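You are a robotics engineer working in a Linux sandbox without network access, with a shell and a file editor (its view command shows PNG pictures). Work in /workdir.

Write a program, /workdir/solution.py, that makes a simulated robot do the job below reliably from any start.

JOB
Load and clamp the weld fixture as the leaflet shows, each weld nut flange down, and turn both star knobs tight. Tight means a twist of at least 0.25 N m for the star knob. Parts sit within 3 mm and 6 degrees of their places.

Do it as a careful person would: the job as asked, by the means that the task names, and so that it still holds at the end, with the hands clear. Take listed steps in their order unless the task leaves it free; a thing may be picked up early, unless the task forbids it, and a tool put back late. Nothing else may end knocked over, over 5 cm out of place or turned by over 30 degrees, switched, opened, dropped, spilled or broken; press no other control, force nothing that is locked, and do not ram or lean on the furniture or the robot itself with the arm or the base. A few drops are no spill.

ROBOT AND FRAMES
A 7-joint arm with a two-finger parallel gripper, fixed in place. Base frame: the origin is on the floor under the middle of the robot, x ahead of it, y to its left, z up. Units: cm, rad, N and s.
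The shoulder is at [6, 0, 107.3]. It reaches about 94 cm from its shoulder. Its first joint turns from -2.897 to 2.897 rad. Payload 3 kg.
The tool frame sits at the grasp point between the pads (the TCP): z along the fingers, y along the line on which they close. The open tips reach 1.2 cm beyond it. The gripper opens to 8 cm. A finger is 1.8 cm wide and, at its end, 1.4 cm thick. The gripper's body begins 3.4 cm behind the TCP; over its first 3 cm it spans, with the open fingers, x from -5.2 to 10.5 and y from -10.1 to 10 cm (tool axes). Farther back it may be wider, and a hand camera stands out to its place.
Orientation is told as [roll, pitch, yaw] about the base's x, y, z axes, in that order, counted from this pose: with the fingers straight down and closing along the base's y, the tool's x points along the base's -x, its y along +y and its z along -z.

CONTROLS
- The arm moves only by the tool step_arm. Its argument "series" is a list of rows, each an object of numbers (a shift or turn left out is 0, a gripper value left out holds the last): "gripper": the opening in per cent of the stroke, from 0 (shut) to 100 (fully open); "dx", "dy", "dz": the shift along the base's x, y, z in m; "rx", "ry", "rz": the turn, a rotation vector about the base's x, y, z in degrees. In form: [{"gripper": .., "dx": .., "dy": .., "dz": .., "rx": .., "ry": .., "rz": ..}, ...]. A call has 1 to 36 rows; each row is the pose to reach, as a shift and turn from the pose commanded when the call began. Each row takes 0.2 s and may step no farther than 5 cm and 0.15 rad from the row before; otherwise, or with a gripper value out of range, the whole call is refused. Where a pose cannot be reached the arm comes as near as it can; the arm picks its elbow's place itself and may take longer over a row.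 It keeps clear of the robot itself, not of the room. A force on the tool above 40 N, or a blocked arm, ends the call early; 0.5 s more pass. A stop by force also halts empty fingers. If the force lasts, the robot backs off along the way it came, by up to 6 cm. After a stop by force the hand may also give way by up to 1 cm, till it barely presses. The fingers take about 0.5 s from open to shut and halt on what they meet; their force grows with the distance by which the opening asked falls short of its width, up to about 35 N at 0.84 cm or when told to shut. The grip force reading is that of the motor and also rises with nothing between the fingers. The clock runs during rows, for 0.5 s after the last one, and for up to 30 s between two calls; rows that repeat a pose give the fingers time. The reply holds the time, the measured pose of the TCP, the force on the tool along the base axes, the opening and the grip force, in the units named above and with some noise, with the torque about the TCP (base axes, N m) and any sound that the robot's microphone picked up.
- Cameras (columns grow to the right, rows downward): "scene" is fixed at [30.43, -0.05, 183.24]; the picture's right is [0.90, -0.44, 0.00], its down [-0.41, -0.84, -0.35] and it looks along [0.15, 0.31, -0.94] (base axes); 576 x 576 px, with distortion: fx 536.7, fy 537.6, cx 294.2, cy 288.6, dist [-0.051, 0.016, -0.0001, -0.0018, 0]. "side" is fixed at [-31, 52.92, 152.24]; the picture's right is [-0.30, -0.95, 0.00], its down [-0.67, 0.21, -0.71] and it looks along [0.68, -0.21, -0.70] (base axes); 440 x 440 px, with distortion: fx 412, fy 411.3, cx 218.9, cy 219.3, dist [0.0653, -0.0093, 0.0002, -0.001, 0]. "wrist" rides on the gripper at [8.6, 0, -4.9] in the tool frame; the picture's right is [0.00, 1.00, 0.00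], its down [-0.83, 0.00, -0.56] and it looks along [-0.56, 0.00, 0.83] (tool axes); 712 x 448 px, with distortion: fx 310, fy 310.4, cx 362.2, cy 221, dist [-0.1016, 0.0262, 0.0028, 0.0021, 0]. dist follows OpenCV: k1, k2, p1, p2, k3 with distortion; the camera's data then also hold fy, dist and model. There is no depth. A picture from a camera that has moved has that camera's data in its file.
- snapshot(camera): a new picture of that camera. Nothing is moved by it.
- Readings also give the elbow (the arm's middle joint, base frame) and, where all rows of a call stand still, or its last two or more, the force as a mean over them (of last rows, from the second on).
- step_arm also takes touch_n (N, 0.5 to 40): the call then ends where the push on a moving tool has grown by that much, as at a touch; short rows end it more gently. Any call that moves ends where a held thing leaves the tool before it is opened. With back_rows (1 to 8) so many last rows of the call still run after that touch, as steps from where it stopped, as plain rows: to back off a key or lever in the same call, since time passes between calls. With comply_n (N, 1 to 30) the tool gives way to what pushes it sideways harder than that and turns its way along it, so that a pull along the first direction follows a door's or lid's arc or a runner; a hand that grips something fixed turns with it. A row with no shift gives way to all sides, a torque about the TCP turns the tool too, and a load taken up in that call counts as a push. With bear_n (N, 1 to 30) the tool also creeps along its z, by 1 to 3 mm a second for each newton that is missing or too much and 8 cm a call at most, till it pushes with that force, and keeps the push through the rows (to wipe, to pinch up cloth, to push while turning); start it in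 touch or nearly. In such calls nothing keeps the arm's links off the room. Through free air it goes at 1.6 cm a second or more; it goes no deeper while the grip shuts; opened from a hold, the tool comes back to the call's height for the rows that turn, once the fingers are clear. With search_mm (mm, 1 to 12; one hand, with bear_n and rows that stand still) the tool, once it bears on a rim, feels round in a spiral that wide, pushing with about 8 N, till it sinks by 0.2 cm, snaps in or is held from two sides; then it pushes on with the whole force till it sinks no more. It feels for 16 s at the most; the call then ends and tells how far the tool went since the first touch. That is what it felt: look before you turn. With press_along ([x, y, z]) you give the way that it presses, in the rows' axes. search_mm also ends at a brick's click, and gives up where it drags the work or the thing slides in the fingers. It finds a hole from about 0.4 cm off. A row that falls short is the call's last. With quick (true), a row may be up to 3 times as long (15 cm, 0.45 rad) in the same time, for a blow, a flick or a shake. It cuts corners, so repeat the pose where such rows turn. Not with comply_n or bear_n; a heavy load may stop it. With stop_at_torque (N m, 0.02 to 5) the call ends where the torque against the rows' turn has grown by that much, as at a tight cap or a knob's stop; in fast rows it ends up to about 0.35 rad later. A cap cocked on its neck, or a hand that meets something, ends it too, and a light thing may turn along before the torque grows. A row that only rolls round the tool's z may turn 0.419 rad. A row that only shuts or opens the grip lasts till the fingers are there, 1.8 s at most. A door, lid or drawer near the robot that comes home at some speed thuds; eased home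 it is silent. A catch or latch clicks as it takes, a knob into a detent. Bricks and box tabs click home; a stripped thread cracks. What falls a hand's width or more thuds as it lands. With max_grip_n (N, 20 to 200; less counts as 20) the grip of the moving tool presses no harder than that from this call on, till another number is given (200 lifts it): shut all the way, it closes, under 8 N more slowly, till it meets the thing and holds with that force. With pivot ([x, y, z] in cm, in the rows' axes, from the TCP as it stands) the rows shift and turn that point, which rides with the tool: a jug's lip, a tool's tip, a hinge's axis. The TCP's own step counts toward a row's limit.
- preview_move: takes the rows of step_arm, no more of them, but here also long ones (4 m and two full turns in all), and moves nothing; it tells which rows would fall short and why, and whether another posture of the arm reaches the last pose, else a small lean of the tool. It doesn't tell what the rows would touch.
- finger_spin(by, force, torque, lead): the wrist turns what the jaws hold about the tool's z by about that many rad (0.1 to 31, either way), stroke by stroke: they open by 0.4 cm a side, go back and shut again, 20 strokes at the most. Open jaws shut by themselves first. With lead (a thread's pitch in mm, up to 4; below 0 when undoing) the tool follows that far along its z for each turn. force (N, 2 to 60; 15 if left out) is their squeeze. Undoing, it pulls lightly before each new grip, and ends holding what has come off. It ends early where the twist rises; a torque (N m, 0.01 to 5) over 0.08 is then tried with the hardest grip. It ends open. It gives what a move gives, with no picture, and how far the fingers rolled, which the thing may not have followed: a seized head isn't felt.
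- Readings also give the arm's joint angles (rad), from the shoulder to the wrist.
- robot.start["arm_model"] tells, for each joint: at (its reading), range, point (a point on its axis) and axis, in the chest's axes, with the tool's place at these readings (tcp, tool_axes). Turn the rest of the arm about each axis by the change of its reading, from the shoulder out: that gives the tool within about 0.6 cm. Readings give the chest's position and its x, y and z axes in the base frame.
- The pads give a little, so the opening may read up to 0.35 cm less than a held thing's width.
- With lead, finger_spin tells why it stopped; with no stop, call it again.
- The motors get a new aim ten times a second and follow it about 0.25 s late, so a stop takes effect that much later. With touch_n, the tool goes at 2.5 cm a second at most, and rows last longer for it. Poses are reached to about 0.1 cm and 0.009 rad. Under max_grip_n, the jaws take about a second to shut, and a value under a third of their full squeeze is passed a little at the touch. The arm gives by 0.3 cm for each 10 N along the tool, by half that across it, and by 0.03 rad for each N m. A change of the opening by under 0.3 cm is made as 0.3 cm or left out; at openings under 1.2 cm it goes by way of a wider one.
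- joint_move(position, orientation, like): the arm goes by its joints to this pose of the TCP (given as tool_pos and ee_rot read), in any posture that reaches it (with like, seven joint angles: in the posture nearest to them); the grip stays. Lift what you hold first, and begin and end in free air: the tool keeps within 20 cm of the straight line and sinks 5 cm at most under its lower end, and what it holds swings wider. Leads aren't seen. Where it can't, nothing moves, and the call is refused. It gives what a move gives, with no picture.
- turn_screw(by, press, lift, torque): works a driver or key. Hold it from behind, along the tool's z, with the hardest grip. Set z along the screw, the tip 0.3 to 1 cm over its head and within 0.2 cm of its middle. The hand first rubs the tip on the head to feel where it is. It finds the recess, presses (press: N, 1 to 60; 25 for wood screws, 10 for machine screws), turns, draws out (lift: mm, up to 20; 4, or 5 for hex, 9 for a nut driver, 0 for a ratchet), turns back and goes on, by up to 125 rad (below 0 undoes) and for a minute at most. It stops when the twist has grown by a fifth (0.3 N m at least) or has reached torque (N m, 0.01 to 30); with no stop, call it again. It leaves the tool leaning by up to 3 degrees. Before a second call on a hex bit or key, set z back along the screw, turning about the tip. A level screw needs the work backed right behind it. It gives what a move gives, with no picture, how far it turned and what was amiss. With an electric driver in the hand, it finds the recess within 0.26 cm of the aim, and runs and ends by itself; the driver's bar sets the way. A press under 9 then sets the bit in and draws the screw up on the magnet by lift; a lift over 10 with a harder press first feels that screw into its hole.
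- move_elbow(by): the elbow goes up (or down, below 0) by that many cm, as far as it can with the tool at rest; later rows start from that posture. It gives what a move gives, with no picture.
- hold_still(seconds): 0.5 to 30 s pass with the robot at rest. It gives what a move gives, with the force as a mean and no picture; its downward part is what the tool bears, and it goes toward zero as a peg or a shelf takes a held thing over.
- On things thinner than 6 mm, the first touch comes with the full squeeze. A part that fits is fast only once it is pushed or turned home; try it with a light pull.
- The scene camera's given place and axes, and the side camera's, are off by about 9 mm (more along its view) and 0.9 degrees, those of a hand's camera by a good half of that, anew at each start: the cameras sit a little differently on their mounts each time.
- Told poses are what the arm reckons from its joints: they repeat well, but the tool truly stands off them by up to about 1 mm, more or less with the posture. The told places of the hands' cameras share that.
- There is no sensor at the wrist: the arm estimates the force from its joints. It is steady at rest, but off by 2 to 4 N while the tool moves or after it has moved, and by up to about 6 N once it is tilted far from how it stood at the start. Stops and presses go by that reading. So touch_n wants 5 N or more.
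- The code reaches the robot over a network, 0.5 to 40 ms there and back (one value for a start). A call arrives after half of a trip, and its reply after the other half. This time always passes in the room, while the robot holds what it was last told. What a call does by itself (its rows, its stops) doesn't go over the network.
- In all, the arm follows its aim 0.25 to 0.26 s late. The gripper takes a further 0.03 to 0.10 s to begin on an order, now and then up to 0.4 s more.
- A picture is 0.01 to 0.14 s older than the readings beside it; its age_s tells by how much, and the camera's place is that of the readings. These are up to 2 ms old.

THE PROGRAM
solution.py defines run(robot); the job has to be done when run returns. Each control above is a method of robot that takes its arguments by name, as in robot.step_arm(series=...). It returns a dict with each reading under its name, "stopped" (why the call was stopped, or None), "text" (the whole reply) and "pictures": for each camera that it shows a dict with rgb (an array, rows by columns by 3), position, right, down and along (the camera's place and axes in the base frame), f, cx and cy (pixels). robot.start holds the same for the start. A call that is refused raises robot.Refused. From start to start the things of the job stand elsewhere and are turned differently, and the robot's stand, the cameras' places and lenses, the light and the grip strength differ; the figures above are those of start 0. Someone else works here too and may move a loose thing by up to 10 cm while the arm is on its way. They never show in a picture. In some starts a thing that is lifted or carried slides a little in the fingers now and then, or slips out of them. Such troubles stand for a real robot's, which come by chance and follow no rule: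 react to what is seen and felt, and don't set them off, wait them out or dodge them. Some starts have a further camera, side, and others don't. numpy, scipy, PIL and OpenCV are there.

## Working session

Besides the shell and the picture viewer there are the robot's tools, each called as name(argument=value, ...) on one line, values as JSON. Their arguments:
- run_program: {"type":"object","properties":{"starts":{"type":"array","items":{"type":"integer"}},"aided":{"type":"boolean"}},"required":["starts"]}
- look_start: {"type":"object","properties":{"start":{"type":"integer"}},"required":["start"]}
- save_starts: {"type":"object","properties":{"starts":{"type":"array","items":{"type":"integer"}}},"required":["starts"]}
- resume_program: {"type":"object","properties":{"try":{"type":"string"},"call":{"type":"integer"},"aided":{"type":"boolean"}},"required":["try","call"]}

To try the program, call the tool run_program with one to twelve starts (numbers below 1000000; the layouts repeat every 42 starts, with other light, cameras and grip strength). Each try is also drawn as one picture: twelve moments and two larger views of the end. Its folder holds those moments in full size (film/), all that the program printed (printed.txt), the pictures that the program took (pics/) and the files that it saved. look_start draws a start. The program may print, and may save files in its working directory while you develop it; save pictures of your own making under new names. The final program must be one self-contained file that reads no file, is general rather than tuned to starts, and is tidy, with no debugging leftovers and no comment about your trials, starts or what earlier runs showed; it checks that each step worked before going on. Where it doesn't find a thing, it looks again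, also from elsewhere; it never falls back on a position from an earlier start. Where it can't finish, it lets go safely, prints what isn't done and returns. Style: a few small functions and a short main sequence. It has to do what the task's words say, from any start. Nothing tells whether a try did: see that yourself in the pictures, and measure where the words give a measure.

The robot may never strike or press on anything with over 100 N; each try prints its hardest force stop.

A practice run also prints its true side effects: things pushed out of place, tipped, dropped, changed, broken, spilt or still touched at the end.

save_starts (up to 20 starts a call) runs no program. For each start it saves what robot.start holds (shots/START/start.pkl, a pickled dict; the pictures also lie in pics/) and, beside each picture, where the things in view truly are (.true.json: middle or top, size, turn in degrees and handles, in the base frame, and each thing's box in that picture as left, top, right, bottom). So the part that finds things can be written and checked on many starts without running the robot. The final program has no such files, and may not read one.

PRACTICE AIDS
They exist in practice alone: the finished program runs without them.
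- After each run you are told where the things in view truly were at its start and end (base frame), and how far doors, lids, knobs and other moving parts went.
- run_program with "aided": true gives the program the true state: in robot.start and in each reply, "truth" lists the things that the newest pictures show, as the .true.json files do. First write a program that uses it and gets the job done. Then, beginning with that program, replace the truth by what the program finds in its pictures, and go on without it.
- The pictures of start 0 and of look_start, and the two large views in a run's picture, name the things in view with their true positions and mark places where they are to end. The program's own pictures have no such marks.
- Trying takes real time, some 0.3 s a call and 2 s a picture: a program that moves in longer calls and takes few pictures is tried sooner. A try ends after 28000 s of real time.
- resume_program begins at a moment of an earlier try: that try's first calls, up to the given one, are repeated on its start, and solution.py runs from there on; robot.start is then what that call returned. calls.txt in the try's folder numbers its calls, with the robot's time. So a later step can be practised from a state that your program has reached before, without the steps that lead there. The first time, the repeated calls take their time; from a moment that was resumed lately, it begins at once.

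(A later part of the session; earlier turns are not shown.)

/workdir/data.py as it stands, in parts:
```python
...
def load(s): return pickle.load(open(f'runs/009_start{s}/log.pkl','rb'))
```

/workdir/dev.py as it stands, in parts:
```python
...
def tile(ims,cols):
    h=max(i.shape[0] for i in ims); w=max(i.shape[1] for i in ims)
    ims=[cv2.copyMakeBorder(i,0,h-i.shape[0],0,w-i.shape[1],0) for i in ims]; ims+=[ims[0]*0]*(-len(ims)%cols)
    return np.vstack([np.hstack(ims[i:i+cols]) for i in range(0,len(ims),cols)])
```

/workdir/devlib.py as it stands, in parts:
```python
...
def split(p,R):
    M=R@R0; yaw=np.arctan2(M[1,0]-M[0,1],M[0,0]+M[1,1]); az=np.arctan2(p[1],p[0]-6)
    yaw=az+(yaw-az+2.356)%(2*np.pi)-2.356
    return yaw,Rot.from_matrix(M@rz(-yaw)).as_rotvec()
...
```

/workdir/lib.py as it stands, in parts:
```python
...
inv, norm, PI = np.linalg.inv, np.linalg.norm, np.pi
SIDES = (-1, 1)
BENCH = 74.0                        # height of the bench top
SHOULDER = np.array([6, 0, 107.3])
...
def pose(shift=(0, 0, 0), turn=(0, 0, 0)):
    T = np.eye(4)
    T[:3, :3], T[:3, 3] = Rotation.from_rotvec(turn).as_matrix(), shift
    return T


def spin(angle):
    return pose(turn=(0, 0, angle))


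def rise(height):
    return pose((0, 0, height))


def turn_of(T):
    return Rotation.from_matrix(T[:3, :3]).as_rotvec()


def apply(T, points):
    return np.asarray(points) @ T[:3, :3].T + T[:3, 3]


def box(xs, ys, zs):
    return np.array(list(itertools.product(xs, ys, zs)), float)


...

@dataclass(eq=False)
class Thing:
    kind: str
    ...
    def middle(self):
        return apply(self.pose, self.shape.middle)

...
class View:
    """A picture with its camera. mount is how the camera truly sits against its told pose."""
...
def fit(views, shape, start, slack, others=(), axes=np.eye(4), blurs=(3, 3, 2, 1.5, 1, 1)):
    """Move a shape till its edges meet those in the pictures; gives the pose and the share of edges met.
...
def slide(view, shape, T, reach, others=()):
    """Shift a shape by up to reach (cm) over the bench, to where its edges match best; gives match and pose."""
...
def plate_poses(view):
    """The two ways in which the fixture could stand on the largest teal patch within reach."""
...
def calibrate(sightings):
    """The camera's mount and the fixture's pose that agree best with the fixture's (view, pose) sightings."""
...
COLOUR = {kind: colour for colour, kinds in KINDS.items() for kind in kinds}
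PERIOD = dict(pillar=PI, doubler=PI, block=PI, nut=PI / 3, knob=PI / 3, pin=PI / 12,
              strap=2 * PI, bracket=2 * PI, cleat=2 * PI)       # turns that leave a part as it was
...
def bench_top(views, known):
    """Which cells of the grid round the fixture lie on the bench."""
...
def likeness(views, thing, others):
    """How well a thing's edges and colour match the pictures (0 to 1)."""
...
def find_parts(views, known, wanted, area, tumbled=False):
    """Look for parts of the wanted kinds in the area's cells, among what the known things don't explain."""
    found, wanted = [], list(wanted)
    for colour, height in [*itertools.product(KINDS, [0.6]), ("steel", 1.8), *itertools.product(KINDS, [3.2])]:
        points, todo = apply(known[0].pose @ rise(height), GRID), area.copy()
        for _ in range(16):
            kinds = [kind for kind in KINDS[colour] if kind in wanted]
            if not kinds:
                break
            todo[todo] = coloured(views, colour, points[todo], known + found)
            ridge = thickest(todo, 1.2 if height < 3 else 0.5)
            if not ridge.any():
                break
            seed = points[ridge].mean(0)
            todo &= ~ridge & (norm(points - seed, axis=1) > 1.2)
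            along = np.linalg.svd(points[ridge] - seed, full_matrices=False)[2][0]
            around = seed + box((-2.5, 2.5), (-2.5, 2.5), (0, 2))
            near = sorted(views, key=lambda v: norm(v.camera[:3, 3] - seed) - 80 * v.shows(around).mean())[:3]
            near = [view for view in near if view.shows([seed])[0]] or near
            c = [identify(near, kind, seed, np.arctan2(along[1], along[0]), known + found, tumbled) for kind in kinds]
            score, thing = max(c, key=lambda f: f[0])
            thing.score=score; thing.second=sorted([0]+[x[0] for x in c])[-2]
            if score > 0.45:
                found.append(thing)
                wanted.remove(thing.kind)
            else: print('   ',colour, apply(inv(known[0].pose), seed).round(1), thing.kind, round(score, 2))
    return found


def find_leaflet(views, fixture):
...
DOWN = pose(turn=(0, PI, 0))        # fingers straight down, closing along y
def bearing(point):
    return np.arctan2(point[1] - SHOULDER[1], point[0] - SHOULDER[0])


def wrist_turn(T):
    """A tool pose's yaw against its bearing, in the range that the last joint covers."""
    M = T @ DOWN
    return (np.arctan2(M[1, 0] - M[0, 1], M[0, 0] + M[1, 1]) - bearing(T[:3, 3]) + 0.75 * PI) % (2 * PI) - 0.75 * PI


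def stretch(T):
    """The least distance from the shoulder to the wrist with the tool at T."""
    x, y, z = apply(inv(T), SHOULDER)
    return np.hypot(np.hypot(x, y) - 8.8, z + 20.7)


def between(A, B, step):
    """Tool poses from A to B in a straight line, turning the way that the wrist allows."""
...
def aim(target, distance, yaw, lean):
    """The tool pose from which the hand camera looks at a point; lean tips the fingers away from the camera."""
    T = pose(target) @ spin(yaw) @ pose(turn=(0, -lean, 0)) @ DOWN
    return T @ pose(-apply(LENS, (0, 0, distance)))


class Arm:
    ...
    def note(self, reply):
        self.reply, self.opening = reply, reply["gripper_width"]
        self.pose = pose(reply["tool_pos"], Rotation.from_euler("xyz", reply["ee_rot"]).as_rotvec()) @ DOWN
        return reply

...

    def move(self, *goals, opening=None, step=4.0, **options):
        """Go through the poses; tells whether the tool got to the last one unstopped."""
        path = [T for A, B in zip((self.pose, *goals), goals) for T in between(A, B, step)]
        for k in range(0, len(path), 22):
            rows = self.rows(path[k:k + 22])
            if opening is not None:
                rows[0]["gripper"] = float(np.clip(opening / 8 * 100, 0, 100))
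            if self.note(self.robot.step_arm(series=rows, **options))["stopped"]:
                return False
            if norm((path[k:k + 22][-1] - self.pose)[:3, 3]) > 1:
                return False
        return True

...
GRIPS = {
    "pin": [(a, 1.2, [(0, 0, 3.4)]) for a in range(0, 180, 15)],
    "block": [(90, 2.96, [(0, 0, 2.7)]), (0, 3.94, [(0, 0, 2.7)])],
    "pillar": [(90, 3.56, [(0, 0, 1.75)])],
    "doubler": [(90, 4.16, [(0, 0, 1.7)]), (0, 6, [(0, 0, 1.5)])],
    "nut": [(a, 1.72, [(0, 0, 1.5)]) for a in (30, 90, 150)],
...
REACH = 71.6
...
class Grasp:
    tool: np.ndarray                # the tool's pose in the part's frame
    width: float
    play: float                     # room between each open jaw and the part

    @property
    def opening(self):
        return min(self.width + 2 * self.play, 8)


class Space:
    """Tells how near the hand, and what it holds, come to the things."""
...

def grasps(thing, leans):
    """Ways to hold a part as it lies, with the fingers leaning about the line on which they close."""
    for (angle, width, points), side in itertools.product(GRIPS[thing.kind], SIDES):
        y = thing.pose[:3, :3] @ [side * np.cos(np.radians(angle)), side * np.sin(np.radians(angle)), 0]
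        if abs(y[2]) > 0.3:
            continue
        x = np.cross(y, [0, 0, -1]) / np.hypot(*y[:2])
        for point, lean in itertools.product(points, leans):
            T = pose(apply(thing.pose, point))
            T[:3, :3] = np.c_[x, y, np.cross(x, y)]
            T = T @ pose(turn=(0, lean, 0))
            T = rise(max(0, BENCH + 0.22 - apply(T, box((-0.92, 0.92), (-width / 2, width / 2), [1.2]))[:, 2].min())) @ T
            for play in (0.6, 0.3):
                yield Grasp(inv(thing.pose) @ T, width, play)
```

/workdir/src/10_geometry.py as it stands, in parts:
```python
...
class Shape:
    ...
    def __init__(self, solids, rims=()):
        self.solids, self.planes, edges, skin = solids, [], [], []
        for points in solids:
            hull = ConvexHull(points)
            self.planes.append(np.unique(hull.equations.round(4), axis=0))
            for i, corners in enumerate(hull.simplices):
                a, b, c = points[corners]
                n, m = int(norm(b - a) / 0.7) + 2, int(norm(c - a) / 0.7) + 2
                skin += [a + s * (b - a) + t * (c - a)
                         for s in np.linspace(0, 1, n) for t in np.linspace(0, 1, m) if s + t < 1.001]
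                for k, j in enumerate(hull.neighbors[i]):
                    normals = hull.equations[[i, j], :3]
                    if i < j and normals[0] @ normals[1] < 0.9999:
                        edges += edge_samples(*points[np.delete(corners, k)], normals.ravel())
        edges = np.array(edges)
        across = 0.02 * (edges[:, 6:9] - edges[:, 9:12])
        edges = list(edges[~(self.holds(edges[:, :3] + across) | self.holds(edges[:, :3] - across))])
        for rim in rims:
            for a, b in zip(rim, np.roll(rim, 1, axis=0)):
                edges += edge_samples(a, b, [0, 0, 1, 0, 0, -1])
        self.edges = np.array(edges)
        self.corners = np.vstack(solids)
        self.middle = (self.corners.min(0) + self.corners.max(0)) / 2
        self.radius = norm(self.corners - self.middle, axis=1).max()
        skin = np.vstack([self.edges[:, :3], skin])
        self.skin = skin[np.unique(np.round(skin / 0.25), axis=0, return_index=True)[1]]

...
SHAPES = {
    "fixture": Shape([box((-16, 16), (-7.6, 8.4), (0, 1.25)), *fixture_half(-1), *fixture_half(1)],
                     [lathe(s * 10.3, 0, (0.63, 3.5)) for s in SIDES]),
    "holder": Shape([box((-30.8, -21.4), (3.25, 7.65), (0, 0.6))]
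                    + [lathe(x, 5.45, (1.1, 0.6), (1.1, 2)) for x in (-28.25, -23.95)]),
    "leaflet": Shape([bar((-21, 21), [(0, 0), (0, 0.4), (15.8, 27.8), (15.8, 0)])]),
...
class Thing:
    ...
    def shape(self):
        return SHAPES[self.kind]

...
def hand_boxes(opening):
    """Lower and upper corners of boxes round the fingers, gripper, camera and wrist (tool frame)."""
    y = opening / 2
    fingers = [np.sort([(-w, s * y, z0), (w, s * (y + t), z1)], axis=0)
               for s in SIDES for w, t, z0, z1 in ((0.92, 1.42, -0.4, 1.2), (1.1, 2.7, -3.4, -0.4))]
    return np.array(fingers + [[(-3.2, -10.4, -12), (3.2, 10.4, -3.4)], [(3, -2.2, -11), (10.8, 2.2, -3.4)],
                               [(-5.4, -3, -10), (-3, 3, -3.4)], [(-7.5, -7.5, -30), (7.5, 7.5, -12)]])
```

```bash
cd /workdir && python - <<'EOF'
p='src/35_plan.py'; s=open(p).read()
a=s.index('def grasps(')
s=s[:a]+'''def above(T, height, step=1.0):
    """Poses from so much higher straight down to T."""
    return [rise(h) @ T for h in np.linspace(height, 0, int(height / step) + 2)]


def lean_of(T):
    return np.arccos(min(abs(T[2, 2]), 1))


def grasps(thing):
    """Ways to hold a part as it lies, with the fingers leaning about the line on which they close."""
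    for (angle, width, points), side in itertools.product(GRIPS[thing.kind], SIDES):
        y = thing.pose[:3, :3] @ [side * np.cos(np.radians(angle)), side * np.sin(np.radians(angle)), 0]
        if abs(y[2]) > 0.2:
            continue
        x = np.cross(y, [0, 0, -1]) / np.hypot(*y[:2])
        for (rank, point), lean in itertools.product(enumerate(points), np.arange(-8, 9) / 10):
            T = pose(apply(thing.pose, point))
            T[:3, :3] = np.c_[x, y, np.cross(x, y)]
            T = T @ pose(turn=(0, lean, 0))
            tips = apply(T, box((-0.92, 0.92), (-width / 2, width / 2), [1.2]))
            T = rise(max(0, BENCH + 0.22 - tips[:, 2].min())) @ T
            for play in (0.6, 0.3):
                yield Grasp(inv(thing.pose) @ T, width, play, cost=0.3 * rank + 0.6 - play + lean_of(T))


def plan_move(thing, targets, space, now, most_lean):
    """The best grasp that takes a part from where it lies to one of the target poses, and that target."""
    options, best = [], (9, None, None)
    for grasp in grasps(thing):
        pick = thing.pose @ grasp.tool
        for target in targets if stretch(pick) < REACH else ():
            put = target @ grasp.tool
            if put[2, 2] < -np.cos(most_lean):
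                turns = [wrist_turn(T) for T in (now, pick, put)]
                cost = grasp.cost + 3 * lean_of(put) + 0.03 * np.abs(np.diff(turns)).sum()
                if -1.9 < min(turns[1:]) and max(turns[1:]) < 3.5:
                    options.append((cost, grasp, target))
    rooms = {}
    for cost, grasp, target in sorted(options, key=lambda option: option[0]):
        if cost > best[0]:
            break
        if grasp not in rooms:
            rooms[grasp] = space.room(above(thing.pose @ grasp.tool, 5), grasp.opening)
        if rooms[grasp] > 0.1 and cost + 3 * max(0.6 - rooms[grasp], 0) < best[0]:
            room = space.room(above(target @ grasp.tool, 5), grasp.width + 0.3)
            cost += 3 * max(0.6 - rooms[grasp], 0) + max(0.5 - room, 0)
            if room > 0.03 and cost < best[0]:
                best = cost, grasp, target
    return best[1:]
'''
s=s.replace('''@dataclass
class Grasp:''','''@dataclass(eq=False)
class Grasp:''').replace('''and the part

''','''and the part
    cost: float

''')
open(p,'w').write(s)
EOF
cat > tplan.py <<'EOF'
import lib as S,numpy as np,pickle,time,sys
from lib import *
W=pickle.load(open('layouts.pkl','rb'))
PL=[('pin',-10.3,0,1.85),('pin',10.3,0,1.85),('block',0,0,1.25),('pillar',0,0,2.2),('doubler',-5.8,0,2.95),('doubler',5.8,0,2.95)]+[('nut',x,0,4.3) for x in (-7.3,-4.3,4.3,7.3)]+[('bracket',0,0,2.95),('cleat',-5.8,-4,2.4),('cleat',5.8,-4,2.4),('strap',-12.8,4.2,4.1),('strap',12.8,4.2,4.1),('knob',-12.8,4.2,5.3),('knob',12.8,4.2,5.3)]
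for s in map(int,sys.argv[1:]):
    w=W[s]; F=w['F']; things=[Thing('fixture',F,False),Thing('holder',F,False),Thing('leaflet',w['leaflet'],False)]+[Thing(k,T) for k,T in w['parts']]
    out=[]; t0=time.time()
    for k,*xyz in PL:
        c=[t for t in things if t.kind==k and t.loose]
        if not c: continue
        t=c[0]; goal=F@pose(xyz); sp=Space([o for o in things if o is not t])
        tg=[goal@spin(a) for a in np.arange(0,2*PI-.01,max(PERIOD[k],PI/6))]
        g,T=plan_move(t,tg,sp,pose((50,0,90))@DOWN,.06)
        if g is None:
            far=norm(t.middle[:2]-SHOULDER[:2])
            r=max([(sp.room(above(t.pose@g.tool,5),g.opening)-.3*g.cost,lean_of(t.pose@g.tool)) for g in grasps(t) if stretch(t.pose@g.tool)<REACH and sp.room([t.pose@g.tool],g.opening)>.1],default=None)
            out.append(f'{k[:3]}:{far:.0f}'+(f'@{r[1]:.1f}' if r else f' NONE{apply(inv(F),t.middle).round(1)}'))
        else:
            r=sp.room(above(t.pose@g.tool,5),g.opening); r2=sp.room(above(T@g.tool,5),g.width+.3)
            if r<.3 or (r2<.25 and s==0): out.append(f'({k[:3]} {r:.2f} {r2:.2f})')
        t.pose=goal; t.loose=False
    print(s,f'{time.time()-t0:.0f}s',*out)
EOF
cat src/10* src/20* src/25* src/30* src/35* > lib.py; export OMP_NUM_THREADS=1 OPENBLAS_NUM_THREADS=1; python tplan.py $(seq 0 20) > a.txt & python tplan.py $(seq 21 41) > b.txt; wait; cat a.txt b.txt
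```

```text
0 4s (dou 1.50 0.09) (dou 1.50 0.09)
1 4s nut:66@0.5 (nut 0.29 0.30)
2 7s nut:58@0.5 bra:65@0.1 cle:45@0.1
3 6s (nut 0.21 0.30) nut:81 NONE[-31.5  15.3   0.5] nut:85@0.4 bra:83@0.3 str:62 NONE[23.5  1.9  0.6]
4 6s blo:80@0.1 dou:61@0.0 bra:81 NONE[29.9 19.6  1.9]
5 5s blo:85@0.4 cle:73@0.1 str:81 NONE[32.2  6.4  0.6]
6 5s cle:68@0.0
7 7s (blo 0.24 0.60) dou:81@0.2 nut:80@0.1 (nut 0.28 0.30) bra:72@0.2 cle:61@0.0 cle:81@0.2
8 6s pin:80@0.1 dou:81@0.2 dou:71@0.2 nut:60 NONE[-17.5  -3.4   0.5] nut:84@0.3 (cle 0.15 0.30)
9 4s pin:85@0.4 blo:84@0.3 (nut 0.20 0.30) bra:83@0.2 cle:76@0.5 str:53@0.5
10 4s nut:66 NONE[-4.1  9.8  0.5] bra:86@0.4
11 4s nut:82@0.2 bra:63@0.1
12 6s nut:48 NONE[-8.  -9.4  0.5] cle:69@0.3 cle:82@0.2
13 3s blo:89 NONE[-34.5  21.3   2. ] cle:84@0.4 cle:74 NONE[10.  12.6  1.2]
14 6s pil:35 NONE[ -1.8 -11.2   0.9] nut:61@0.5 nut:56 NONE[-21.8   8.8   0.5]
15 3s
16 5s str:65@0.8
17 7s pin:81@0.1 pin:80@0.1 cle:64@0.1
18 6s dou:86@0.4 (nut 0.21 0.30) bra:51@0.0 cle:57@0.2
19 5s nut:65@0.2 str:67@0.4
20 7s pin:80@0.1 dou:82@0.2 cle:60@0.2 str:76 NONE[ 6.  13.6  0.6]
21 7s dou:83@0.3 nut:54 NONE[-7.5 -8.9  0.5] bra:79@0.0 cle:75@0.0
22 4s nut:84@0.3 nut:74 NONE[-13.7  19.3   0.5]
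23 5s nut:66@0.5 nut:49 NONE[-13.8  -8.8   0.5] bra:83@0.3 cle:65@0.0
24 6s pin:80@0.1 nut:66 NONE[-17.2   8.7   0.5] bra:83@0.2 cle:78@0.2
25 5s pin:80@0.4 blo:86@0.5 nut:82@0.2 (nut 0.21 0.30) cle:87 NONE[34.9 16.5  1.2]
26 5s nut:61@0.2 cle:52@0.0
27 5s bra:72@0.3
28 5s nut:85@0.4 cle:73 NONE[ 7.4 10.9  1.2] kno:53 NONE[ 2.9 -9.4  1. ]
29 5s (pil 0.27 0.45) nut:61@0.3 bra:57 NONE[21.5  0.6  1.9]
30 5s pin:82@0.2 nut:80@0.1 nut:83@0.3 cle:84@0.4 (str 0.23 0.30)
31 5s dou:45@0.0 str:53@0.3
32 3s cle:64 NONE[18.   1.8  1.2] cle:86 NONE[30.5 21.1  1.2]
33 5s dou:73@0.0 nut:87@0.6 bra:65@0.1 str:58@0.4
34 3s pin:84@0.4 pil:43 NONE[ -7.3 -11.    0.9] nut:67@0.5
35 5s nut:79 NONE[-15.7  10.8   0.5] nut:84@0.3 nut:75@0.5 cle:85@0.3
36 6s dou:81@0.1 dou:58@0.0 nut:66@0.1
37 6s pin:84@0.7 blo:87@0.7 nut:69@0.3 nut:73 NONE[-13.   14.9   0.5] bra:80@0.1 cle:70@0.1 cle:80@0.2
38 5s nut:81@0.1 cle:64@0.3 str:44 NONE[-12.7 -10.2   0.6]
39 5s dou:82@0.2
40 4s blo:75@0.0 (nut 0.20 0.30)
41 5s (blo 0.23 0.60) nut:87 NONE[-31.5  22.3   0.5] cle:73@0.0
```

```bash
cd /workdir && cat > t2.py <<'EOF'
import lib as S,numpy as np,pickle,re,cv2,dev
from lib import *
W=pickle.load(open('layouts.pkl','rb')); ims=[]
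for line in open('a.txt').readlines()+open('b.txt').readlines():
    s=int(line.split()[0])
    for m in re.finditer(r'(\w+):(\d+) NONE\[(.*?)\]',line):
        c=np.array(m.group(3).split(),float); w=W[s]; F=w['F']; Fi=inv(F)
        things=[Thing('fixture',F),Thing('holder',F),Thing('leaflet',w['leaflet'])]+[Thing(k,T) for k,T in w['parts']]
        im=np.full((260,260,3),235,np.uint8)
        px=lambda P:((apply(Fi,P)[:,:2]-c[:2])*[11,-11]+130).round().astype(np.int32)
        for z,P,t in sorted([(P[:,2].max(),P,t) for t in things for P in t.solids],key=lambda x:x[0]):
            me=norm(apply(Fi,t.middle)-c)<.3; g=int(200-25*min(z-74,6))
            cv2.fillConvexPoly(im,cv2.convexHull(px(P)),(0,0,g+40) if me else (g+40,g,g) if t.loose and t.kind in COLOUR else (g,g,g)); cv2.polylines(im,[cv2.convexHull(px(P))],True,(0,0,0))
        d=px(SHOULDER[None])[0]-130; d=d/norm(d)
        cv2.arrowedLine(im,(30,230),tuple((np.array([30,230])+25*d).astype(int)),(0,128,0),2)
        cv2.putText(im,f'{s} {m.group(1)} {m.group(2)}',(3,14),0,.5,(200,0,200),1); cv2.rectangle(im,(0,0),(259,259),(255,0,0)); ims.append(im)
cv2.imwrite('v/a.png',dev.tile(ims,7))
EOF
python t2.py
```

```text
(no output)
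```

View /workdir/v/a.png

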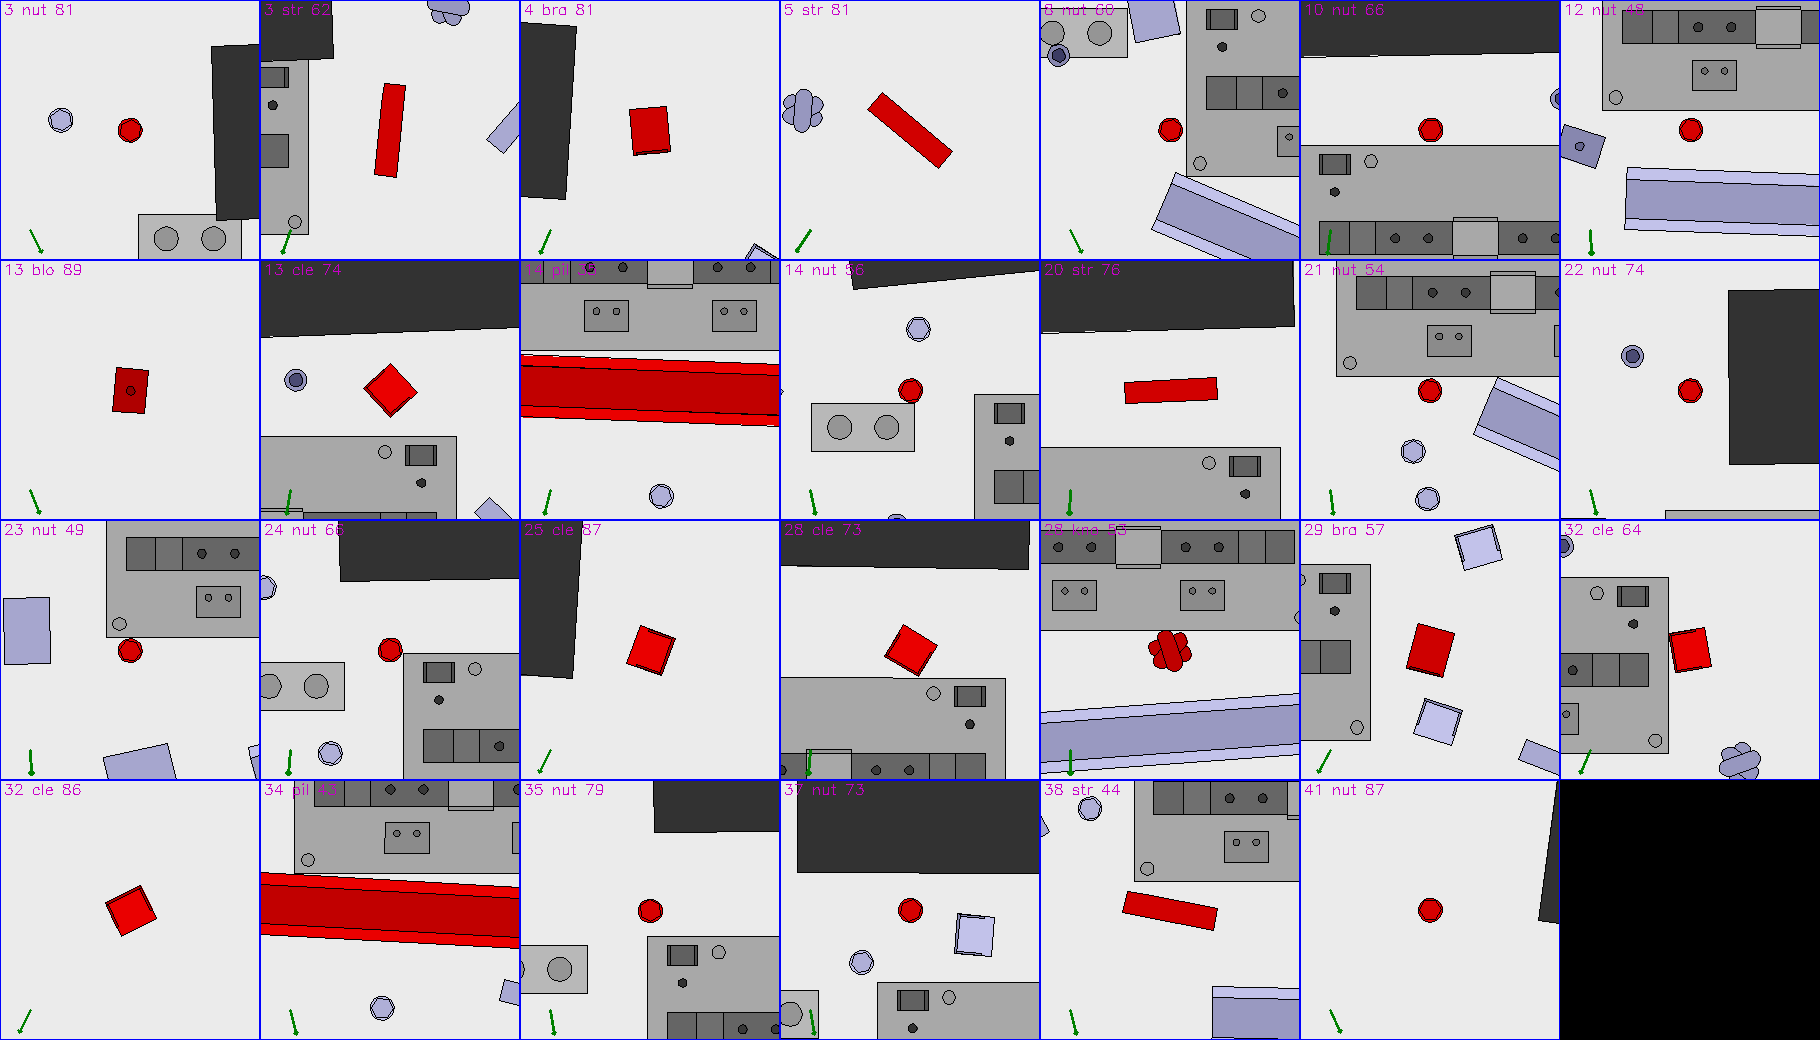

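```bash
cd /workdir && cat > src/35_plan.py <<'EOF'


# ---------------------------------------------------------------- planning

# Where a part is held: the angle about its axis at which the jaws close (degrees), its width there, the TCP.
GRIPS = {
    "pin": [(a, 1.2, (0, 0, 3.4)) for a in range(0, 180, 15)],
    "block": [(90, 2.96, (0, 0, 2.7)), (0, 3.94, (0, 0, 2.7))],
    "pillar": [(90, 3.56, (0, 0, 1.75))],
    "doubler": [(90, 4.16, (0, 0, 1.7)), (0, 6, (0, 0, 1.5))],
    "nut": [(a, 1.72, (0, 0, 1.5)) for a in (30, 90, 150)],
    "bracket": [(90, 4.16, (0, 0, 1.5)), (0, 3.4, (0, 0, 1.5))],
    "cleat": [(0, 3.6, (0, -0.7, 1.5)), (90, 3.35, (0, 0.08, 1.3))],
    "strap": [(0, 2, (0, y, 1.5)) for y in (-1.1, -0.3, -1.9)],
    "knob": [(a, 3.55, (0, 0, 2)) for a in (30, 90, 150)],
}
REACH = 71.6                        # the most that the arm stretches from shoulder to wrist


@dataclass(eq=False)
class Grasp:
    tool: np.ndarray                # the tool's pose in the part's frame
    width: float
    opening: float                  # of the jaws as they come
    cost: float


class Space:
    """Tells how near the hand, and what it holds, come to the things."""

    def __init__(self, things):
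        clouds = [apply(thing.pose, thing.shape.skin) for thing in things]
        self.clouds = [(cloud, cloud.min(0) - 2, cloud.max(0) + 2) for cloud in clouds]

    def gap(self, T, boxes):
        """The least distance of boxes that ride on T to any thing (2 cm at the most) or, tripled, to the bench."""
        middles, halves = boxes.mean(1), (boxes[:, 1] - boxes[:, 0]) / 2
        centres, spans = apply(T, middles), halves @ abs(T[:3, :3].T)
        least = min(2, 3 * ((centres - spans)[:, 2].min() - BENCH))
        for cloud, low, high in self.clouds:
            near = np.all((centres + spans > low) & (centres - spans < high), axis=1)
            points = (cloud - T[:3, 3]) @ T[:3, :3] if near.any() else None
            for middle, half in zip(middles[near], halves[near]):
                least = min(least, np.sqrt((np.square((abs(points - middle) - half).clip(0)) @ np.ones(3)).min()))
        return least

    def room(self, path, opening, held=None):
        """The least gap along the tool poses; below zero where one is out of reach."""
        if any(stretch(T) > REACH for T in path):
            return -1
        least, hand = 2, hand_boxes(opening)
        for T in reversed(path):
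            least = min(least, self.gap(T, hand), self.gap(T @ held.pose, held.shape.bounds) if held else 2)
            if least <= 0:
                break
        return least


def above(T, height):
    """Poses from so much higher straight down to T."""
    return [rise(h) @ T for h in np.linspace(height, 0, int(height) + 1)]


def lean_of(T):
    return np.arccos(np.clip(-T[2, 2], -1, 1))


def level_grips(thing):
    """The tool poses, fingers down, and the widths for those of a part's grips whose jaws close about level."""
    for (angle, width, point), side in itertools.product(GRIPS[thing.kind], SIDES):
        y = thing.pose[:3, :3] @ [side * np.cos(np.radians(angle)), side * np.sin(np.radians(angle)), 0]
        if abs(y[2]) < 0.2:
            x, T = np.cross(y, [0, 0, -1]) / np.hypot(*y[:2]), pose(apply(thing.pose, point))
            T[:3, :3] = np.c_[x, y, np.cross(x, y)]
            yield T, width


def off_bench(T, opening):
    """The tool pose, raised if its fingertips would touch the bench."""
    tips = apply(T, box((-0.92, 0.92), (-opening / 2 - 1.4, opening / 2 + 1.4), [1.2]))
    return rise(max(0, BENCH + 0.2 - tips[:, 2].min())) @ T


def square_grasps(thing):
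    """Grasps with the pads flat on the part, so that its pose in the hand is known."""
    for (T, width), lean, play in itertools.product(level_grips(thing), np.arange(-8, 9) / 10, (1.2, 0.6)):
        tool = off_bench(T @ pose(turn=(0, lean, 0)), width + play)
        cost = lean_of(tool) + (1.2 - play) / 2 + 0.3 * norm((apply(thing.pose, thing.shape.middle) - T[:3, 3])[:2])
        yield Grasp(inv(thing.pose) @ tool, width, width + play, cost)


def rough_grasps(thing):
    """Grasps that are turned, tilted or shallow: good enough to take a part out of a tight or far spot."""
    grips, skin = list(level_grips(thing)), apply(thing.pose, thing.shape.skin)
    spread = [0.12, 0.5, 0.35, min(0.25 * thing.shape.radius, 0.8), 0.5]
    for k, x in enumerate(np.random.default_rng(0).normal(size=(9000 if grips else 0, 5)) * spread):
        T, width = grips[k % len(grips)]
        T = off_bench(T @ pose((x[3], 0, -x[4]), (0, 0, x[2])) @ pose(turn=(x[0], x[1], 0)), width + 0.6)
        p = (skin - T[:3, 3]) @ T[:3, :3]
        swept, firm = (p[(abs(p[:, 0]) < w) & (p[:, 2] < z), 1] for w, z in ((1.05, 1.3), (0.7, 0.85)))
        if len(firm) and 0.93 * width < np.ptp(firm) and np.ptp(swept) < 7.2:
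            T = T @ pose((0, (swept.min() + swept.max()) / 2, 0))
            cost = abs(x) @ [4, 0.6, 0.4 if PERIOD[thing.kind] < 2 else 1.5, 0.4, 0.5]
            yield Grasp(inv(thing.pose) @ T, np.ptp(firm), np.ptp(swept) + 0.7, cost)


def usable(T):
    return stretch(T) < REACH and -1.9 < wrist_turn(T) < 3.5


def best_pick(thing, options, space):
    """Of (cost, grasp, target) options, the grasp and target that do best once tight gaps count as a cost."""
    best, rooms = (9, None, None), {}
    for cost, grasp, target in sorted(options, key=lambda option: option[0]):
        if cost > best[0]:
            break
        if grasp not in rooms:
            rooms[grasp] = space.room(above(thing.pose @ grasp.tool, 5), grasp.opening)
        cost += 3 * max(0.6 - rooms[grasp], 0)
        if rooms[grasp] > 0.1 and cost < best[0]:
            room = 2 if target is None else space.room(above(target @ grasp.tool, 5), grasp.width + 0.3)
            if room > 0.03 and cost + max(0.5 - room, 0) < best[0]:
                best = cost + max(0.5 - room, 0), grasp, target
    return best[1:]


def plan_load(thing, goal, space, now):
    """A grasp that takes a part from where it lies to its goal, and the goal as turned to suit it."""
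    options = []
    targets = [goal @ spin(a) for a in np.arange(0, 2 * PI - 0.01, max(PERIOD[thing.kind], PI / 6))]
    for grasp in square_grasps(thing):
        pick = thing.pose @ grasp.tool
        if lean_of(goal @ grasp.tool) < (0.55 if thing.kind == "pin" else 0.06) and usable(pick):
            for target in targets:
                put = target @ grasp.tool
                turns = np.abs(np.diff([wrist_turn(T) for T in (now, pick, put)])).sum()
                options += [(grasp.cost + 3 * lean_of(put) + 0.03 * turns, grasp, target)] * usable(put)
    return best_pick(thing, options, space)


def plan_fetch(thing, space):
    """Any grasp that gets a part out of where it lies."""
    grasps = [*square_grasps(thing), *rough_grasps(thing)]
    return best_pick(thing, [(g.cost, g, None) for g in grasps if usable(thing.pose @ g.tool)], space)[0]
EOF
python - <<'EOF'
p='/workdir/src/10_geometry.py'; s=open(p).read()
s=s.replace("        self.middle = (self.corners.min(0) + self.corners.max(0)) / 2\n","        self.bounds = np.array([[self.corners.min(0), self.corners.max(0)]])\n        self.middle = self.bounds[0].mean(0)\n")
s=s.replace("                n, m = int(norm(b - a) / 0.7) + 2, int(norm(c - a) / 0.7) + 2\n","                n, m = int(norm(b - a) / grain) + 2, int(norm(c - a) / grain) + 2\n")
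s=s.replace("        for points in solids:\n            hull = ConvexHull(points)\n","        for points in solids:\n            hull, grain = ConvexHull(points), np.clip(np.ptp(points, axis=0).max() / 30, 0.3, 1.5)\n")
open(p,'w').write(s)
p='/workdir/src/30_arm.py'; s=open(p).read()
s=s.replace("x, y, z = apply(inv(T), SHOULDER)","x, y, z = (SHOULDER - T[:3, 3]) @ T[:3, :3]")
open(p,'w').write(s)
p='/workdir/tplan.py'; s=open(p).read()
a=s.index("        tg=["); b=s.index("        t.pose=goal")
s=s[:a]+'''        g,T=plan_load(t,goal,sp,pose((50,0,90))@DOWN)
        if g is None:
            far=norm(t.middle[:2]-SHOULDER[:2]); g=plan_fetch(t,sp)
            if g is None: out.append(f'{k[:3]}:{far:.0f} NONE{apply(inv(F),t.middle).round(1)}')
            else:
                r=sp.room(above(t.pose@g.tool,5),g.opening)
                out.append(f'{k[:3]}:{far:.0f}'+(f' c{g.cost:.1f} r{r:.2f}' if g.cost>1.2 or r<.25 else ''))
'''+s[b:]
open(p,'w').write(s)
EOF
cat src/10* src/20* src/25* src/30* src/35* > lib.py; python -c "
import lib;print({k:len(s.skin) for k,s in lib.SHAPES.items()})"; export OMP_NUM_THREADS=1 OPENBLAS_NUM_THREADS=1; python tplan.py $(seq 0 20) > a.txt & python tplan.py $(seq 21 41) > b.txt; wait; cat a.txt b.txt
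```

```text
{'fixture': 10945, 'holder': 1800, 'leaflet': 3580, 'pin': 421, 'block': 929, 'pillar': 2206, 'doubler': 841, 'nut': 247, 'bracket': 637, 'cleat': 672, 'strap': 839, 'knob': 799}Traceback (most recent call last):
  File "/workdir/tplan.py", line 12, in <module>
    g,T=plan_load(t,goal,sp,pose((50,0,90))@DOWN)
        ~~~~~~~~~^^^^^^^^^^^^^^^^^^^^^^^^^^^^^^^^
  File "/workdir/lib.py", line 708, in plan_load
    options += [(grasp.cost + 3 * lean_of(put) + 0.03 * turns, grasp, target)] * usable(put)
               ~~~~~~~~~~~~~~~~~~~~~~~~~~~~~~~~~~~~~~~~~~~~~~~~~~~~~~~~~~~~~~~~^~~~~~~~~~~~~
TypeError: can't multiply sequence by non-int of type 'numpy.bool'
Traceback (most recent call last):
  File "/workdir/tplan.py", line 12, in <module>
    g,T=plan_load(t,goal,sp,pose((50,0,90))@DOWN)
        ~~~~~~~~~^^^^^^^^^^^^^^^^^^^^^^^^^^^^^^^^
  File "/workdir/lib.py", line 708, in plan_load
    options += [(grasp.cost + 3 * lean_of(put) + 0.03 * turns, grasp, target)] * usable(put)
               ~~~~~~~~~~~~~~~~~~~~~~~~~~~~~~~~~~~~~~~~~~~~~~~~~~~~~~~~~~~~~~~~^~~~~~~~~~~~~
TypeError: can't multiply sequence by non-int of type 'numpy.bool'
```

```bash
cd /workdir && python - <<'EOF'
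p='/workdir/src/35_plan.py'; s=open(p).read()
s=s.replace("                options += [(grasp.cost + 3 * lean_of(put) + 0.03 * turns, grasp, target)] * usable(put)\n","                if usable(put):\n                    options.append((grasp.cost + 3 * lean_of(put) + 0.03 * turns, grasp, target))\n")
open(p,'w').write(s)
EOF
cat src/10* src/20* src/25* src/30* src/35* > lib.py; export OMP_NUM_THREADS=1 OPENBLAS_NUM_THREADS=1; python tplan.py $(seq 0 20) > a.txt & python tplan.py $(seq 21 41) > b.txt; wait; cat a.txt b.txt
```

```text
0 2s
1 3s nut:66
2 6s nut:58 bra:65 cle:45
3 6s nut:81 nut:85 bra:83 str:62
4 5s blo:80 dou:61 bra:81 c1.4 r0.85
5 4s blo:85 cle:73 str:81
6 3s cle:68
7 5s dou:81 nut:80 bra:72 cle:61 cle:81
8 6s dou:81 dou:71 nut:60 nut:84
9 13s blo:84 bra:83 cle:76 str:53
10 6s nut:66 bra:86
11 3s nut:82 bra:63
12 5s nut:48 cle:69 cle:82
13 4s blo:89 c1.2 r2.00 cle:84 cle:74
14 15s pil:35 c1.2 r0.47 nut:61 nut:56
15 2s
16 3s str:65
17 3s cle:64
18 5s dou:86 bra:51 cle:57
19 4s nut:65 str:67
20 18s dou:82 cle:60 str:76 c1.2 r0.17
21 6s dou:83 nut:54 bra:79 cle:75
22 7s nut:84 nut:74 c1.0 r0.19
23 8s nut:66 nut:49 bra:83 cle:65
24 12s nut:66 bra:83 cle:78
25 4s blo:86 nut:82 cle:87 NONE[34.9 16.5  1.2]
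26 3s nut:61 cle:52
27 4s bra:72
28 8s nut:85 cle:73 kno:53
29 5s nut:61 bra:57
30 3s nut:80 nut:83 cle:84
31 4s dou:45 str:53
32 6s cle:64 cle:86 c2.4 r0.67
33 4s dou:73 nut:87 bra:65 str:58
34 10s pil:43 nut:67
35 9s nut:79 nut:84 nut:75 cle:85
36 5s dou:81 dou:58 nut:66
37 12s blo:87 nut:69 nut:73 c0.4 r0.23 bra:80 cle:70 cle:80
38 13s nut:81 cle:64 str:44 c1.3 r0.16
39 3s dou:82
40 3s blo:75
41 4s nut:87 cle:73
```

```bash
cd /workdir && python - <<'EOF'
p='src/35_plan.py'; s=open(p).read()
s=s.replace("spread = [0.12, 0.5, 0.35, min(0.25 * thing.shape.radius, 0.8), 0.5]","spread = [0.14, 0.55, 0.45, min(0.3 * thing.shape.radius, 0.8), 0.5]").replace("9000 if grips","14000 if grips")
s+='''

def plan_route(start, goal, space, opening, held):
    """Poses that lead from start to goal, as low and as straight as the things allow."""
    need = min(0.9, 0.9 * space.room([start, goal], opening, held))
    ways = itertools.product((0, 1.5, 3, 5, 8, 12, 18, 26), (0, 8, 18), (0, 8, 18))
    for lift, *pulls in sorted(ways, key=lambda way: 3 * way[0] + sum(way[1:])):
        level = max(start[2, 3], goal[2, 3]) + lift
        up, over = (rise(level - T[2, 3]) @ T for T in (start, goal))
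        inward = [pose((*(SHOULDER - T[:3, 3])[:2] / norm((SHOULDER - T[:3, 3])[:2]) * pull, 0)) @ T
                  for T, pull in zip((up, over), pulls)]
        route = [up, *inward, over, goal]
        if space.room([T for A, B in zip([start] + route, route) for T in between(A, B, 2)], opening, held) >= need:
            return route
    return None
'''
open(p,'w').write(s)
p='src/30_arm.py'; s=open(p).read()
a=s.index("    def move(self")
s=s[:a]+'''    def send(self, path, opening=None, **options):
        rows = self.rows(path)
        if opening is not None:
            rows[0]["gripper"] = float(np.clip(opening / 8 * 100, 0, 100))
        return not self.note(self.robot.step_arm(series=rows, **options))["stopped"]

    def move(self, *goals, opening=None, step=4.0, **options):
        """Go through the poses; tells whether the tool got to the last one unstopped."""
        path = [T for A, B in zip((self.pose, *goals), goals) if not np.allclose(A, B) for T in between(A, B, step)]
        while path:
            turns = np.cumsum([norm(turn_of(B @ inv(A))) for A, B in zip([self.pose] + path, path[:36])])
            n = np.sum(turns < 2.9)
            if not self.send(path[:n], opening, **options) or norm((path[n - 1] - self.pose)[:3, 3]) > 1:
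                return False
            path = path[n:]
        return True

    def grip(self, opening):
        self.send([self.pose], opening)

    def look(self):
        return View(self.robot.snapshot(camera="wrist")["pictures"]["wrist"], self.mount, self.opening)
'''
open(p,'w').write(s)
p='src/25_find.py'; s=open(p).read()
s=s.replace("            thing.score=score; thing.second=sorted([0]+[x[0] for x in c])[-2]\n","")
s=s.replace("            else: print('   ',colour, apply(inv(known[0].pose), seed).round(1), thing.kind, round(score, 2))\n","            log('seed', colour, apply(inv(known[0].pose), seed), thing.kind, score)\n")
open(p,'w').write(s)
EOF
cat > src/40_job.py <<'EOF'


# ---------------------------------------------------------------- the job

# The leaflet's steps: the part, its seats in the fixture's frame, and how far over a seat it meets its guide.
STEPS = [("pin", [(-10.3, 0, 1.85), (10.3, 0, 1.85)], 1.65),
         ("block", [(0, 0, 1.25)], 2.65),
         ("pillar", [(0, 0, 2.2)], 2.95),
         ("doubler", [(-5.8, 0, 2.95), (5.8, 0, 2.95)], 1.6),
         ("nut", [(x, 0, 4.3) for x in (-7.3, -4.3, 4.3, 7.3)], 1.4),
         ("bracket", [(0, 0, 2.95)], 1.2),
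         ("cleat", [(-5.8, -4, 2.4), (5.8, -4, 2.4)], 1.25),
         ("strap", [(-12.8, 4.2, 4.1), (12.8, 4.2, 4.1)], 2.35),
         ("knob", [(-12.8, 4.2, 5.3), (12.8, 4.2, 5.3)], 1.15)]
FREE = (1, 1, 1, 0.04, 0.04, 0.04)


class Failure(Exception):
    pass


class Station:
    """The arm and what is known of the bench."""

    def __init__(self, robot):
        self.arm, self.things, self.held, self.top = Arm(robot), [], None, None

    @property
    def fixture(self):
        return self.things[0]

    def others(self, thing):
        return [other for other in self.things if other is not thing]

    def missing(self):
        kinds = [kind for kind, seats, _ in STEPS for _ in seats]
        for thing in self.things[3:] + [self.held] * bool(self.held):
            kinds.remove(thing.kind)
        return kinds

    def travel(self, goal, opening=None):
        route = plan_route(self.arm.pose, goal, Space(self.things), max(opening or 0, self.arm.opening), self.held)
        if route is None:
            log('no route')
            return False
        return self.arm.move(*route, opening=opening)

    def look_at(self, point, distance, yaw, lean):
        """A picture of a point, from as near to the asked viewpoint as reach and room allow."""
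        T, space = aim(point, distance, yaw, lean), Space(self.things)
        for _ in range(40):
            if stretch(T) < REACH - 1.5 and space.room([T], 8) > 1.5:
                break
            T = pose((*(SHOULDER - T[:3, 3])[:2] / 70, 0)) @ T
        self.travel(T, 8)
        return self.arm.look()


def sight_fixture(view, starts):
    shape = SHAPES["fixture"]
    return max((fit([view], shape, slide(view, shape, T, 2.5)[1], FREE) for T in starts),
               key=lambda f: f[1], default=(None, 0))


def first_sight(arm):
    """A picture from high over the fixture, and the fixture's pose in it."""
    spots = [T[:3, 3] for picture in arm.robot.start["pictures"].values() for T in plate_poses(View(picture))[:1]]
    spots += [(SHOULDER[0] + 58 * np.cos(a), 58 * np.sin(a), BENCH) for a in (0, 0.7, -0.7)]
    arm.move(rise(max(0, 108 - arm.pose[2, 3])) @ arm.pose, opening=8)
    for spot in spots:
        arm.move(aim(spot, 46, bearing(spot), -0.15))
        view = arm.look()
        T, score = sight_fixture(view, plate_poses(view))
        if score > 0.5:
            return view, T
    raise Failure("the fixture is not to be seen")


def survey(station):
    """Look over the bench, work out how the camera sits, and find the fixture, the leaflet and the parts."""
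    arm, sightings = station.arm, [first_sight(station.arm)]
    views = [sightings[0][0]]

    def update(leaflet_views):
        arm.mount, F = calibrate(sightings)
        for view in views:
            view.camera = view.told @ arm.mount
        station.things[:2] = Thing("fixture", F, False), Thing("holder", F, False)
        if leaflet_views:
            station.things[2:] = [find_leaflet(leaflet_views, station.fixture)]

    update(views)
    for x, y, distance, turn, lean in ((0, 0, 27, -PI / 2, -0.1), (0, 0, 27, PI / 2, -0.1), (0, -2, 27, PI, -0.35),
                                       (0, -10, 32, 0, -0.25), (-36, -8, 32, 0, -0.25), (-33, 14, 32, 0, -0.25),
                                       (0, 12, 32, 0, -0.25), (31, 14, 32, 0, -0.25), (35, -8, 32, 0, -0.25)):
        F = station.fixture.pose
        views.append(station.look_at(apply(F, (x, y, 0)), distance, turn_of(F)[2] + PI / 2 + turn, lean))
        T, score = sight_fixture(views[-1], [F])
        if score > 0.5:
            sightings.append((views[-1], T))
            update(None)
    update(views)
    station.top = bench_top(views, station.things)
    station.things += find_parts(views, station.things, station.missing(), station.top)
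    log('mount', arm.mount[:3, 3], np.degrees(turn_of(arm.mount)), 'F', station.fixture.pose[:3, 3], len(sightings), 'missing', station.missing())


def pick(station, thing, grasp):
    arm, others = station.arm, station.others(thing)
    if not station.travel(rise(5) @ thing.pose @ grasp.tool, grasp.opening):
        return False
    v1 = arm.look()
    T, score = fit([v1], thing.shape, slide(v1, thing.shape, thing.pose, 0.6, others)[1], (1, 1, 0.05, 0.005, 0.005, 0.002 if thing.kind == "pin" else 0.2), others)
    log('refit', (T - thing.pose)[:3, 3], np.degrees(turn_of(inv(thing.pose) @ T)), score, likeness([v1], Thing(thing.kind, T), others))
    thing.pose = T
    T = thing.pose @ grasp.tool
    arm.move(rise(2) @ T)
    ok = arm.move(T, step=0.5, touch_n=10)
    log('down', ok, (inv(T) @ arm.pose)[:3, 3], np.degrees(turn_of(inv(T) @ arm.pose)))
    v2 = arm.look()
    T2, score = fit([v1, v2], thing.shape, thing.pose, (1, 1, 0.2, 0.005, 0.005, 0.002 if thing.kind == "pin" else 0.2), others, blurs=(4, 3, 2, 1.5, 1.5))
    log('refit2', (inv(arm.pose) @ T2 - inv(arm.pose) @ thing.pose)[:3, 3], score)
    arm.grip(0)
    log('grip', arm.opening, grasp.width, arm.reply['gripper_force'])
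    H = inv(arm.pose) @ T2
    H[1, 3] = inv(grasp.tool)[1, 3]
    H[:3, :3] = inv(grasp.tool)[:3, :3]
    station.things.remove(thing)
    station.held = Thing(thing.kind, H)
    log('H', H[:3, 3], inv(grasp.tool)[:3, 3])
    inhand(station, arm.look())
    arm.move(rise(5) @ arm.pose)
    return True


def inhand(station, view):
    held = station.held
    T, score = fit([view], held.shape, view.tool @ held.pose, (0.3, 0.05, 0.3, 0.005, 0.1, 0.005), axes=view.tool, blurs=(6, 4, 3, 2, 1.5, 1.5))
    H = inv(view.tool) @ T
    log('inhand', (H - held.pose)[:3, 3], np.degrees(turn_of(H @ inv(held.pose))), score)
    return H


def insert(station, target, entry):
    arm, held = station.arm, station.held
    hover = max(BENCH + 7.6 - target[2, 3], entry + 0.7)
    station.travel(rise(hover) @ target @ inv(held.pose))
    arm.move(rise(entry + 0.7) @ target @ inv(held.pose))
    view = arm.look()
    inhand(station, view)
    F = station.fixture.pose
    T, score = fit([view], station.fixture.shape, F, (0.3, 0.3, 0.3, 0.002, 0.002, 0.005), station.things[1:] + [Thing(held.kind, view.tool @ held.pose)], blurs=(4, 3, 2, 1.5, 1.5))
    seen = T @ inv(F) @ target
    log('fixture', arm.pose[:3, :3].T @ (seen - target)[:3, 3], np.degrees(turn_of(inv(F) @ T)), score)
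    put = seen @ inv(held.pose)
    for k in range(3):
        arm.move(rise(entry + 0.35) @ put)
        log('settle', (arm.pose - rise(entry + 0.35) @ put)[:3, 3], np.degrees(turn_of(inv(put) @ arm.pose)))
    arm.move(rise(-0.6) @ put, step=0.2, touch_n=7)
    log('insert', (arm.pose - put)[:3, 3], arm.reply['stopped'], arm.reply['wrist_force'])
    if (arm.pose - put)[2, 3] > 0.3 and held.kind != 'knob':
        arm.send([arm.pose] * 3, bear_n=10, search_mm=3)
        log('search', (arm.pose - put)[:3, 3], arm.reply['text'])
    if held.kind == 'knob':
        for k in range(3):
            r = arm.note(arm.robot.finger_spin(by=20, force=25, torque=0.4, lead=1.25))
            log('spin', (arm.pose - put)[:3, 3], r['text'])
    else:
        arm.grip(arm.opening + 0.6)
    arm.move(rise(5) @ arm.pose)
    station.held = None
    thing = Thing(held.kind, target, False)
    view = arm.look()
    T, score = fit([view], thing.shape, seen, (0.3, 0.3, 0.3, 0.05, 0.05, 0.1), station.things)
    log('check', (inv(F) @ T)[:3, 3], np.degrees(turn_of(inv(seen) @ T)), score)
    station.things.append(thing)


def run(robot):
    station = Station(robot)
    survey(station)
    for kind, seats, entry in STEPS:
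        for seat in seats:
            mark(station, kind, seat)
            goal = station.fixture.pose @ pose(seat)
            for thing in sorted((t for t in station.things if t.kind == kind and t.loose), key=lambda t: norm(t.middle - goal[:3, 3])):
                grasp, target = plan_load(thing, goal, Space(station.others(thing)), station.arm.pose)
                if grasp:
                    pick(station, thing, grasp)
                    insert(station, target, entry)
                    break
EOF
cat > src/90_dev.py <<'EOF'


import pickle
def _f(x):
    if isinstance(x, (float, np.floating)): return f'{x:.2f}'
    if isinstance(x, np.ndarray) or (isinstance(x, (list, tuple)) and x and isinstance(x[0], (int, float, np.floating))): return '[' + ' '.join(f'{v:.2f}' for v in np.ravel(x)) + ']'
    return str(x)
_N = [0, 0]
def log(*a):
    open('log.txt', 'a').write(f'{_N[0]}/{_N[1]} ' + ' '.join(map(_f, a)) + '\n')
def mark(station, *a):
    log('=====', *a, 't', station.arm.reply['t'], 'q', station.arm.reply.get('joint angles'))
    pickle.dump(dict(mount=station.arm.mount, things=[(t.kind, t.pose, t.loose) for t in station.things]), open(f'state_{_N[0]}.pkl', 'wb'))
class Spy:
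    def __init__(s, r): s.r, s.start, s.calls = r, r.start, []
    def __getattr__(s, name):
        def f(**k):
            o = getattr(s.r, name)(**k); _N[0] += 1; _N[1] += name == 'snapshot'
            s.calls.append((_N[0], name, k, {a: b for a, b in o.items() if a != 'pictures'}))
            return o
        return f
_run = run
def run(robot):
    spy = Spy(robot)
    try: _run(spy)
    finally: pickle.dump(spy.calls, open('calls.pkl', 'wb'))
EOF
cat > build.sh <<'EOF'
#!/bin/sh
cd /workdir; cat src/[1-8]*.py src/90_dev.py > solution.py; cat src/[1-8]*.py > lib.py; echo "def log(*a): pass" >> lib.py; python -c "import solution"
EOF
chmod +x build.sh; ./build.sh; python -c "
import pickle;print(pickle.load(open('shots/0/start.pkl','rb')).keys())"; python tplan.py 25 32 13
```

```text
dict_keys(['stopped', 'text', 't', 'tool_pos', 'ee_rot', 'wrist_force', 'ft_torque', 'gripper_width', 'gripper_force', 'joint angles', 'elbow', 'chest position', 'chest axes', 'pictures', 'arm_model'])
25 5s blo:86 nut:82 cle:87 NONE[34.9 16.5  1.2]
32 6s cle:64 cle:86 c1.4 r0.56
13 6s blo:89 cle:84 cle:74
```

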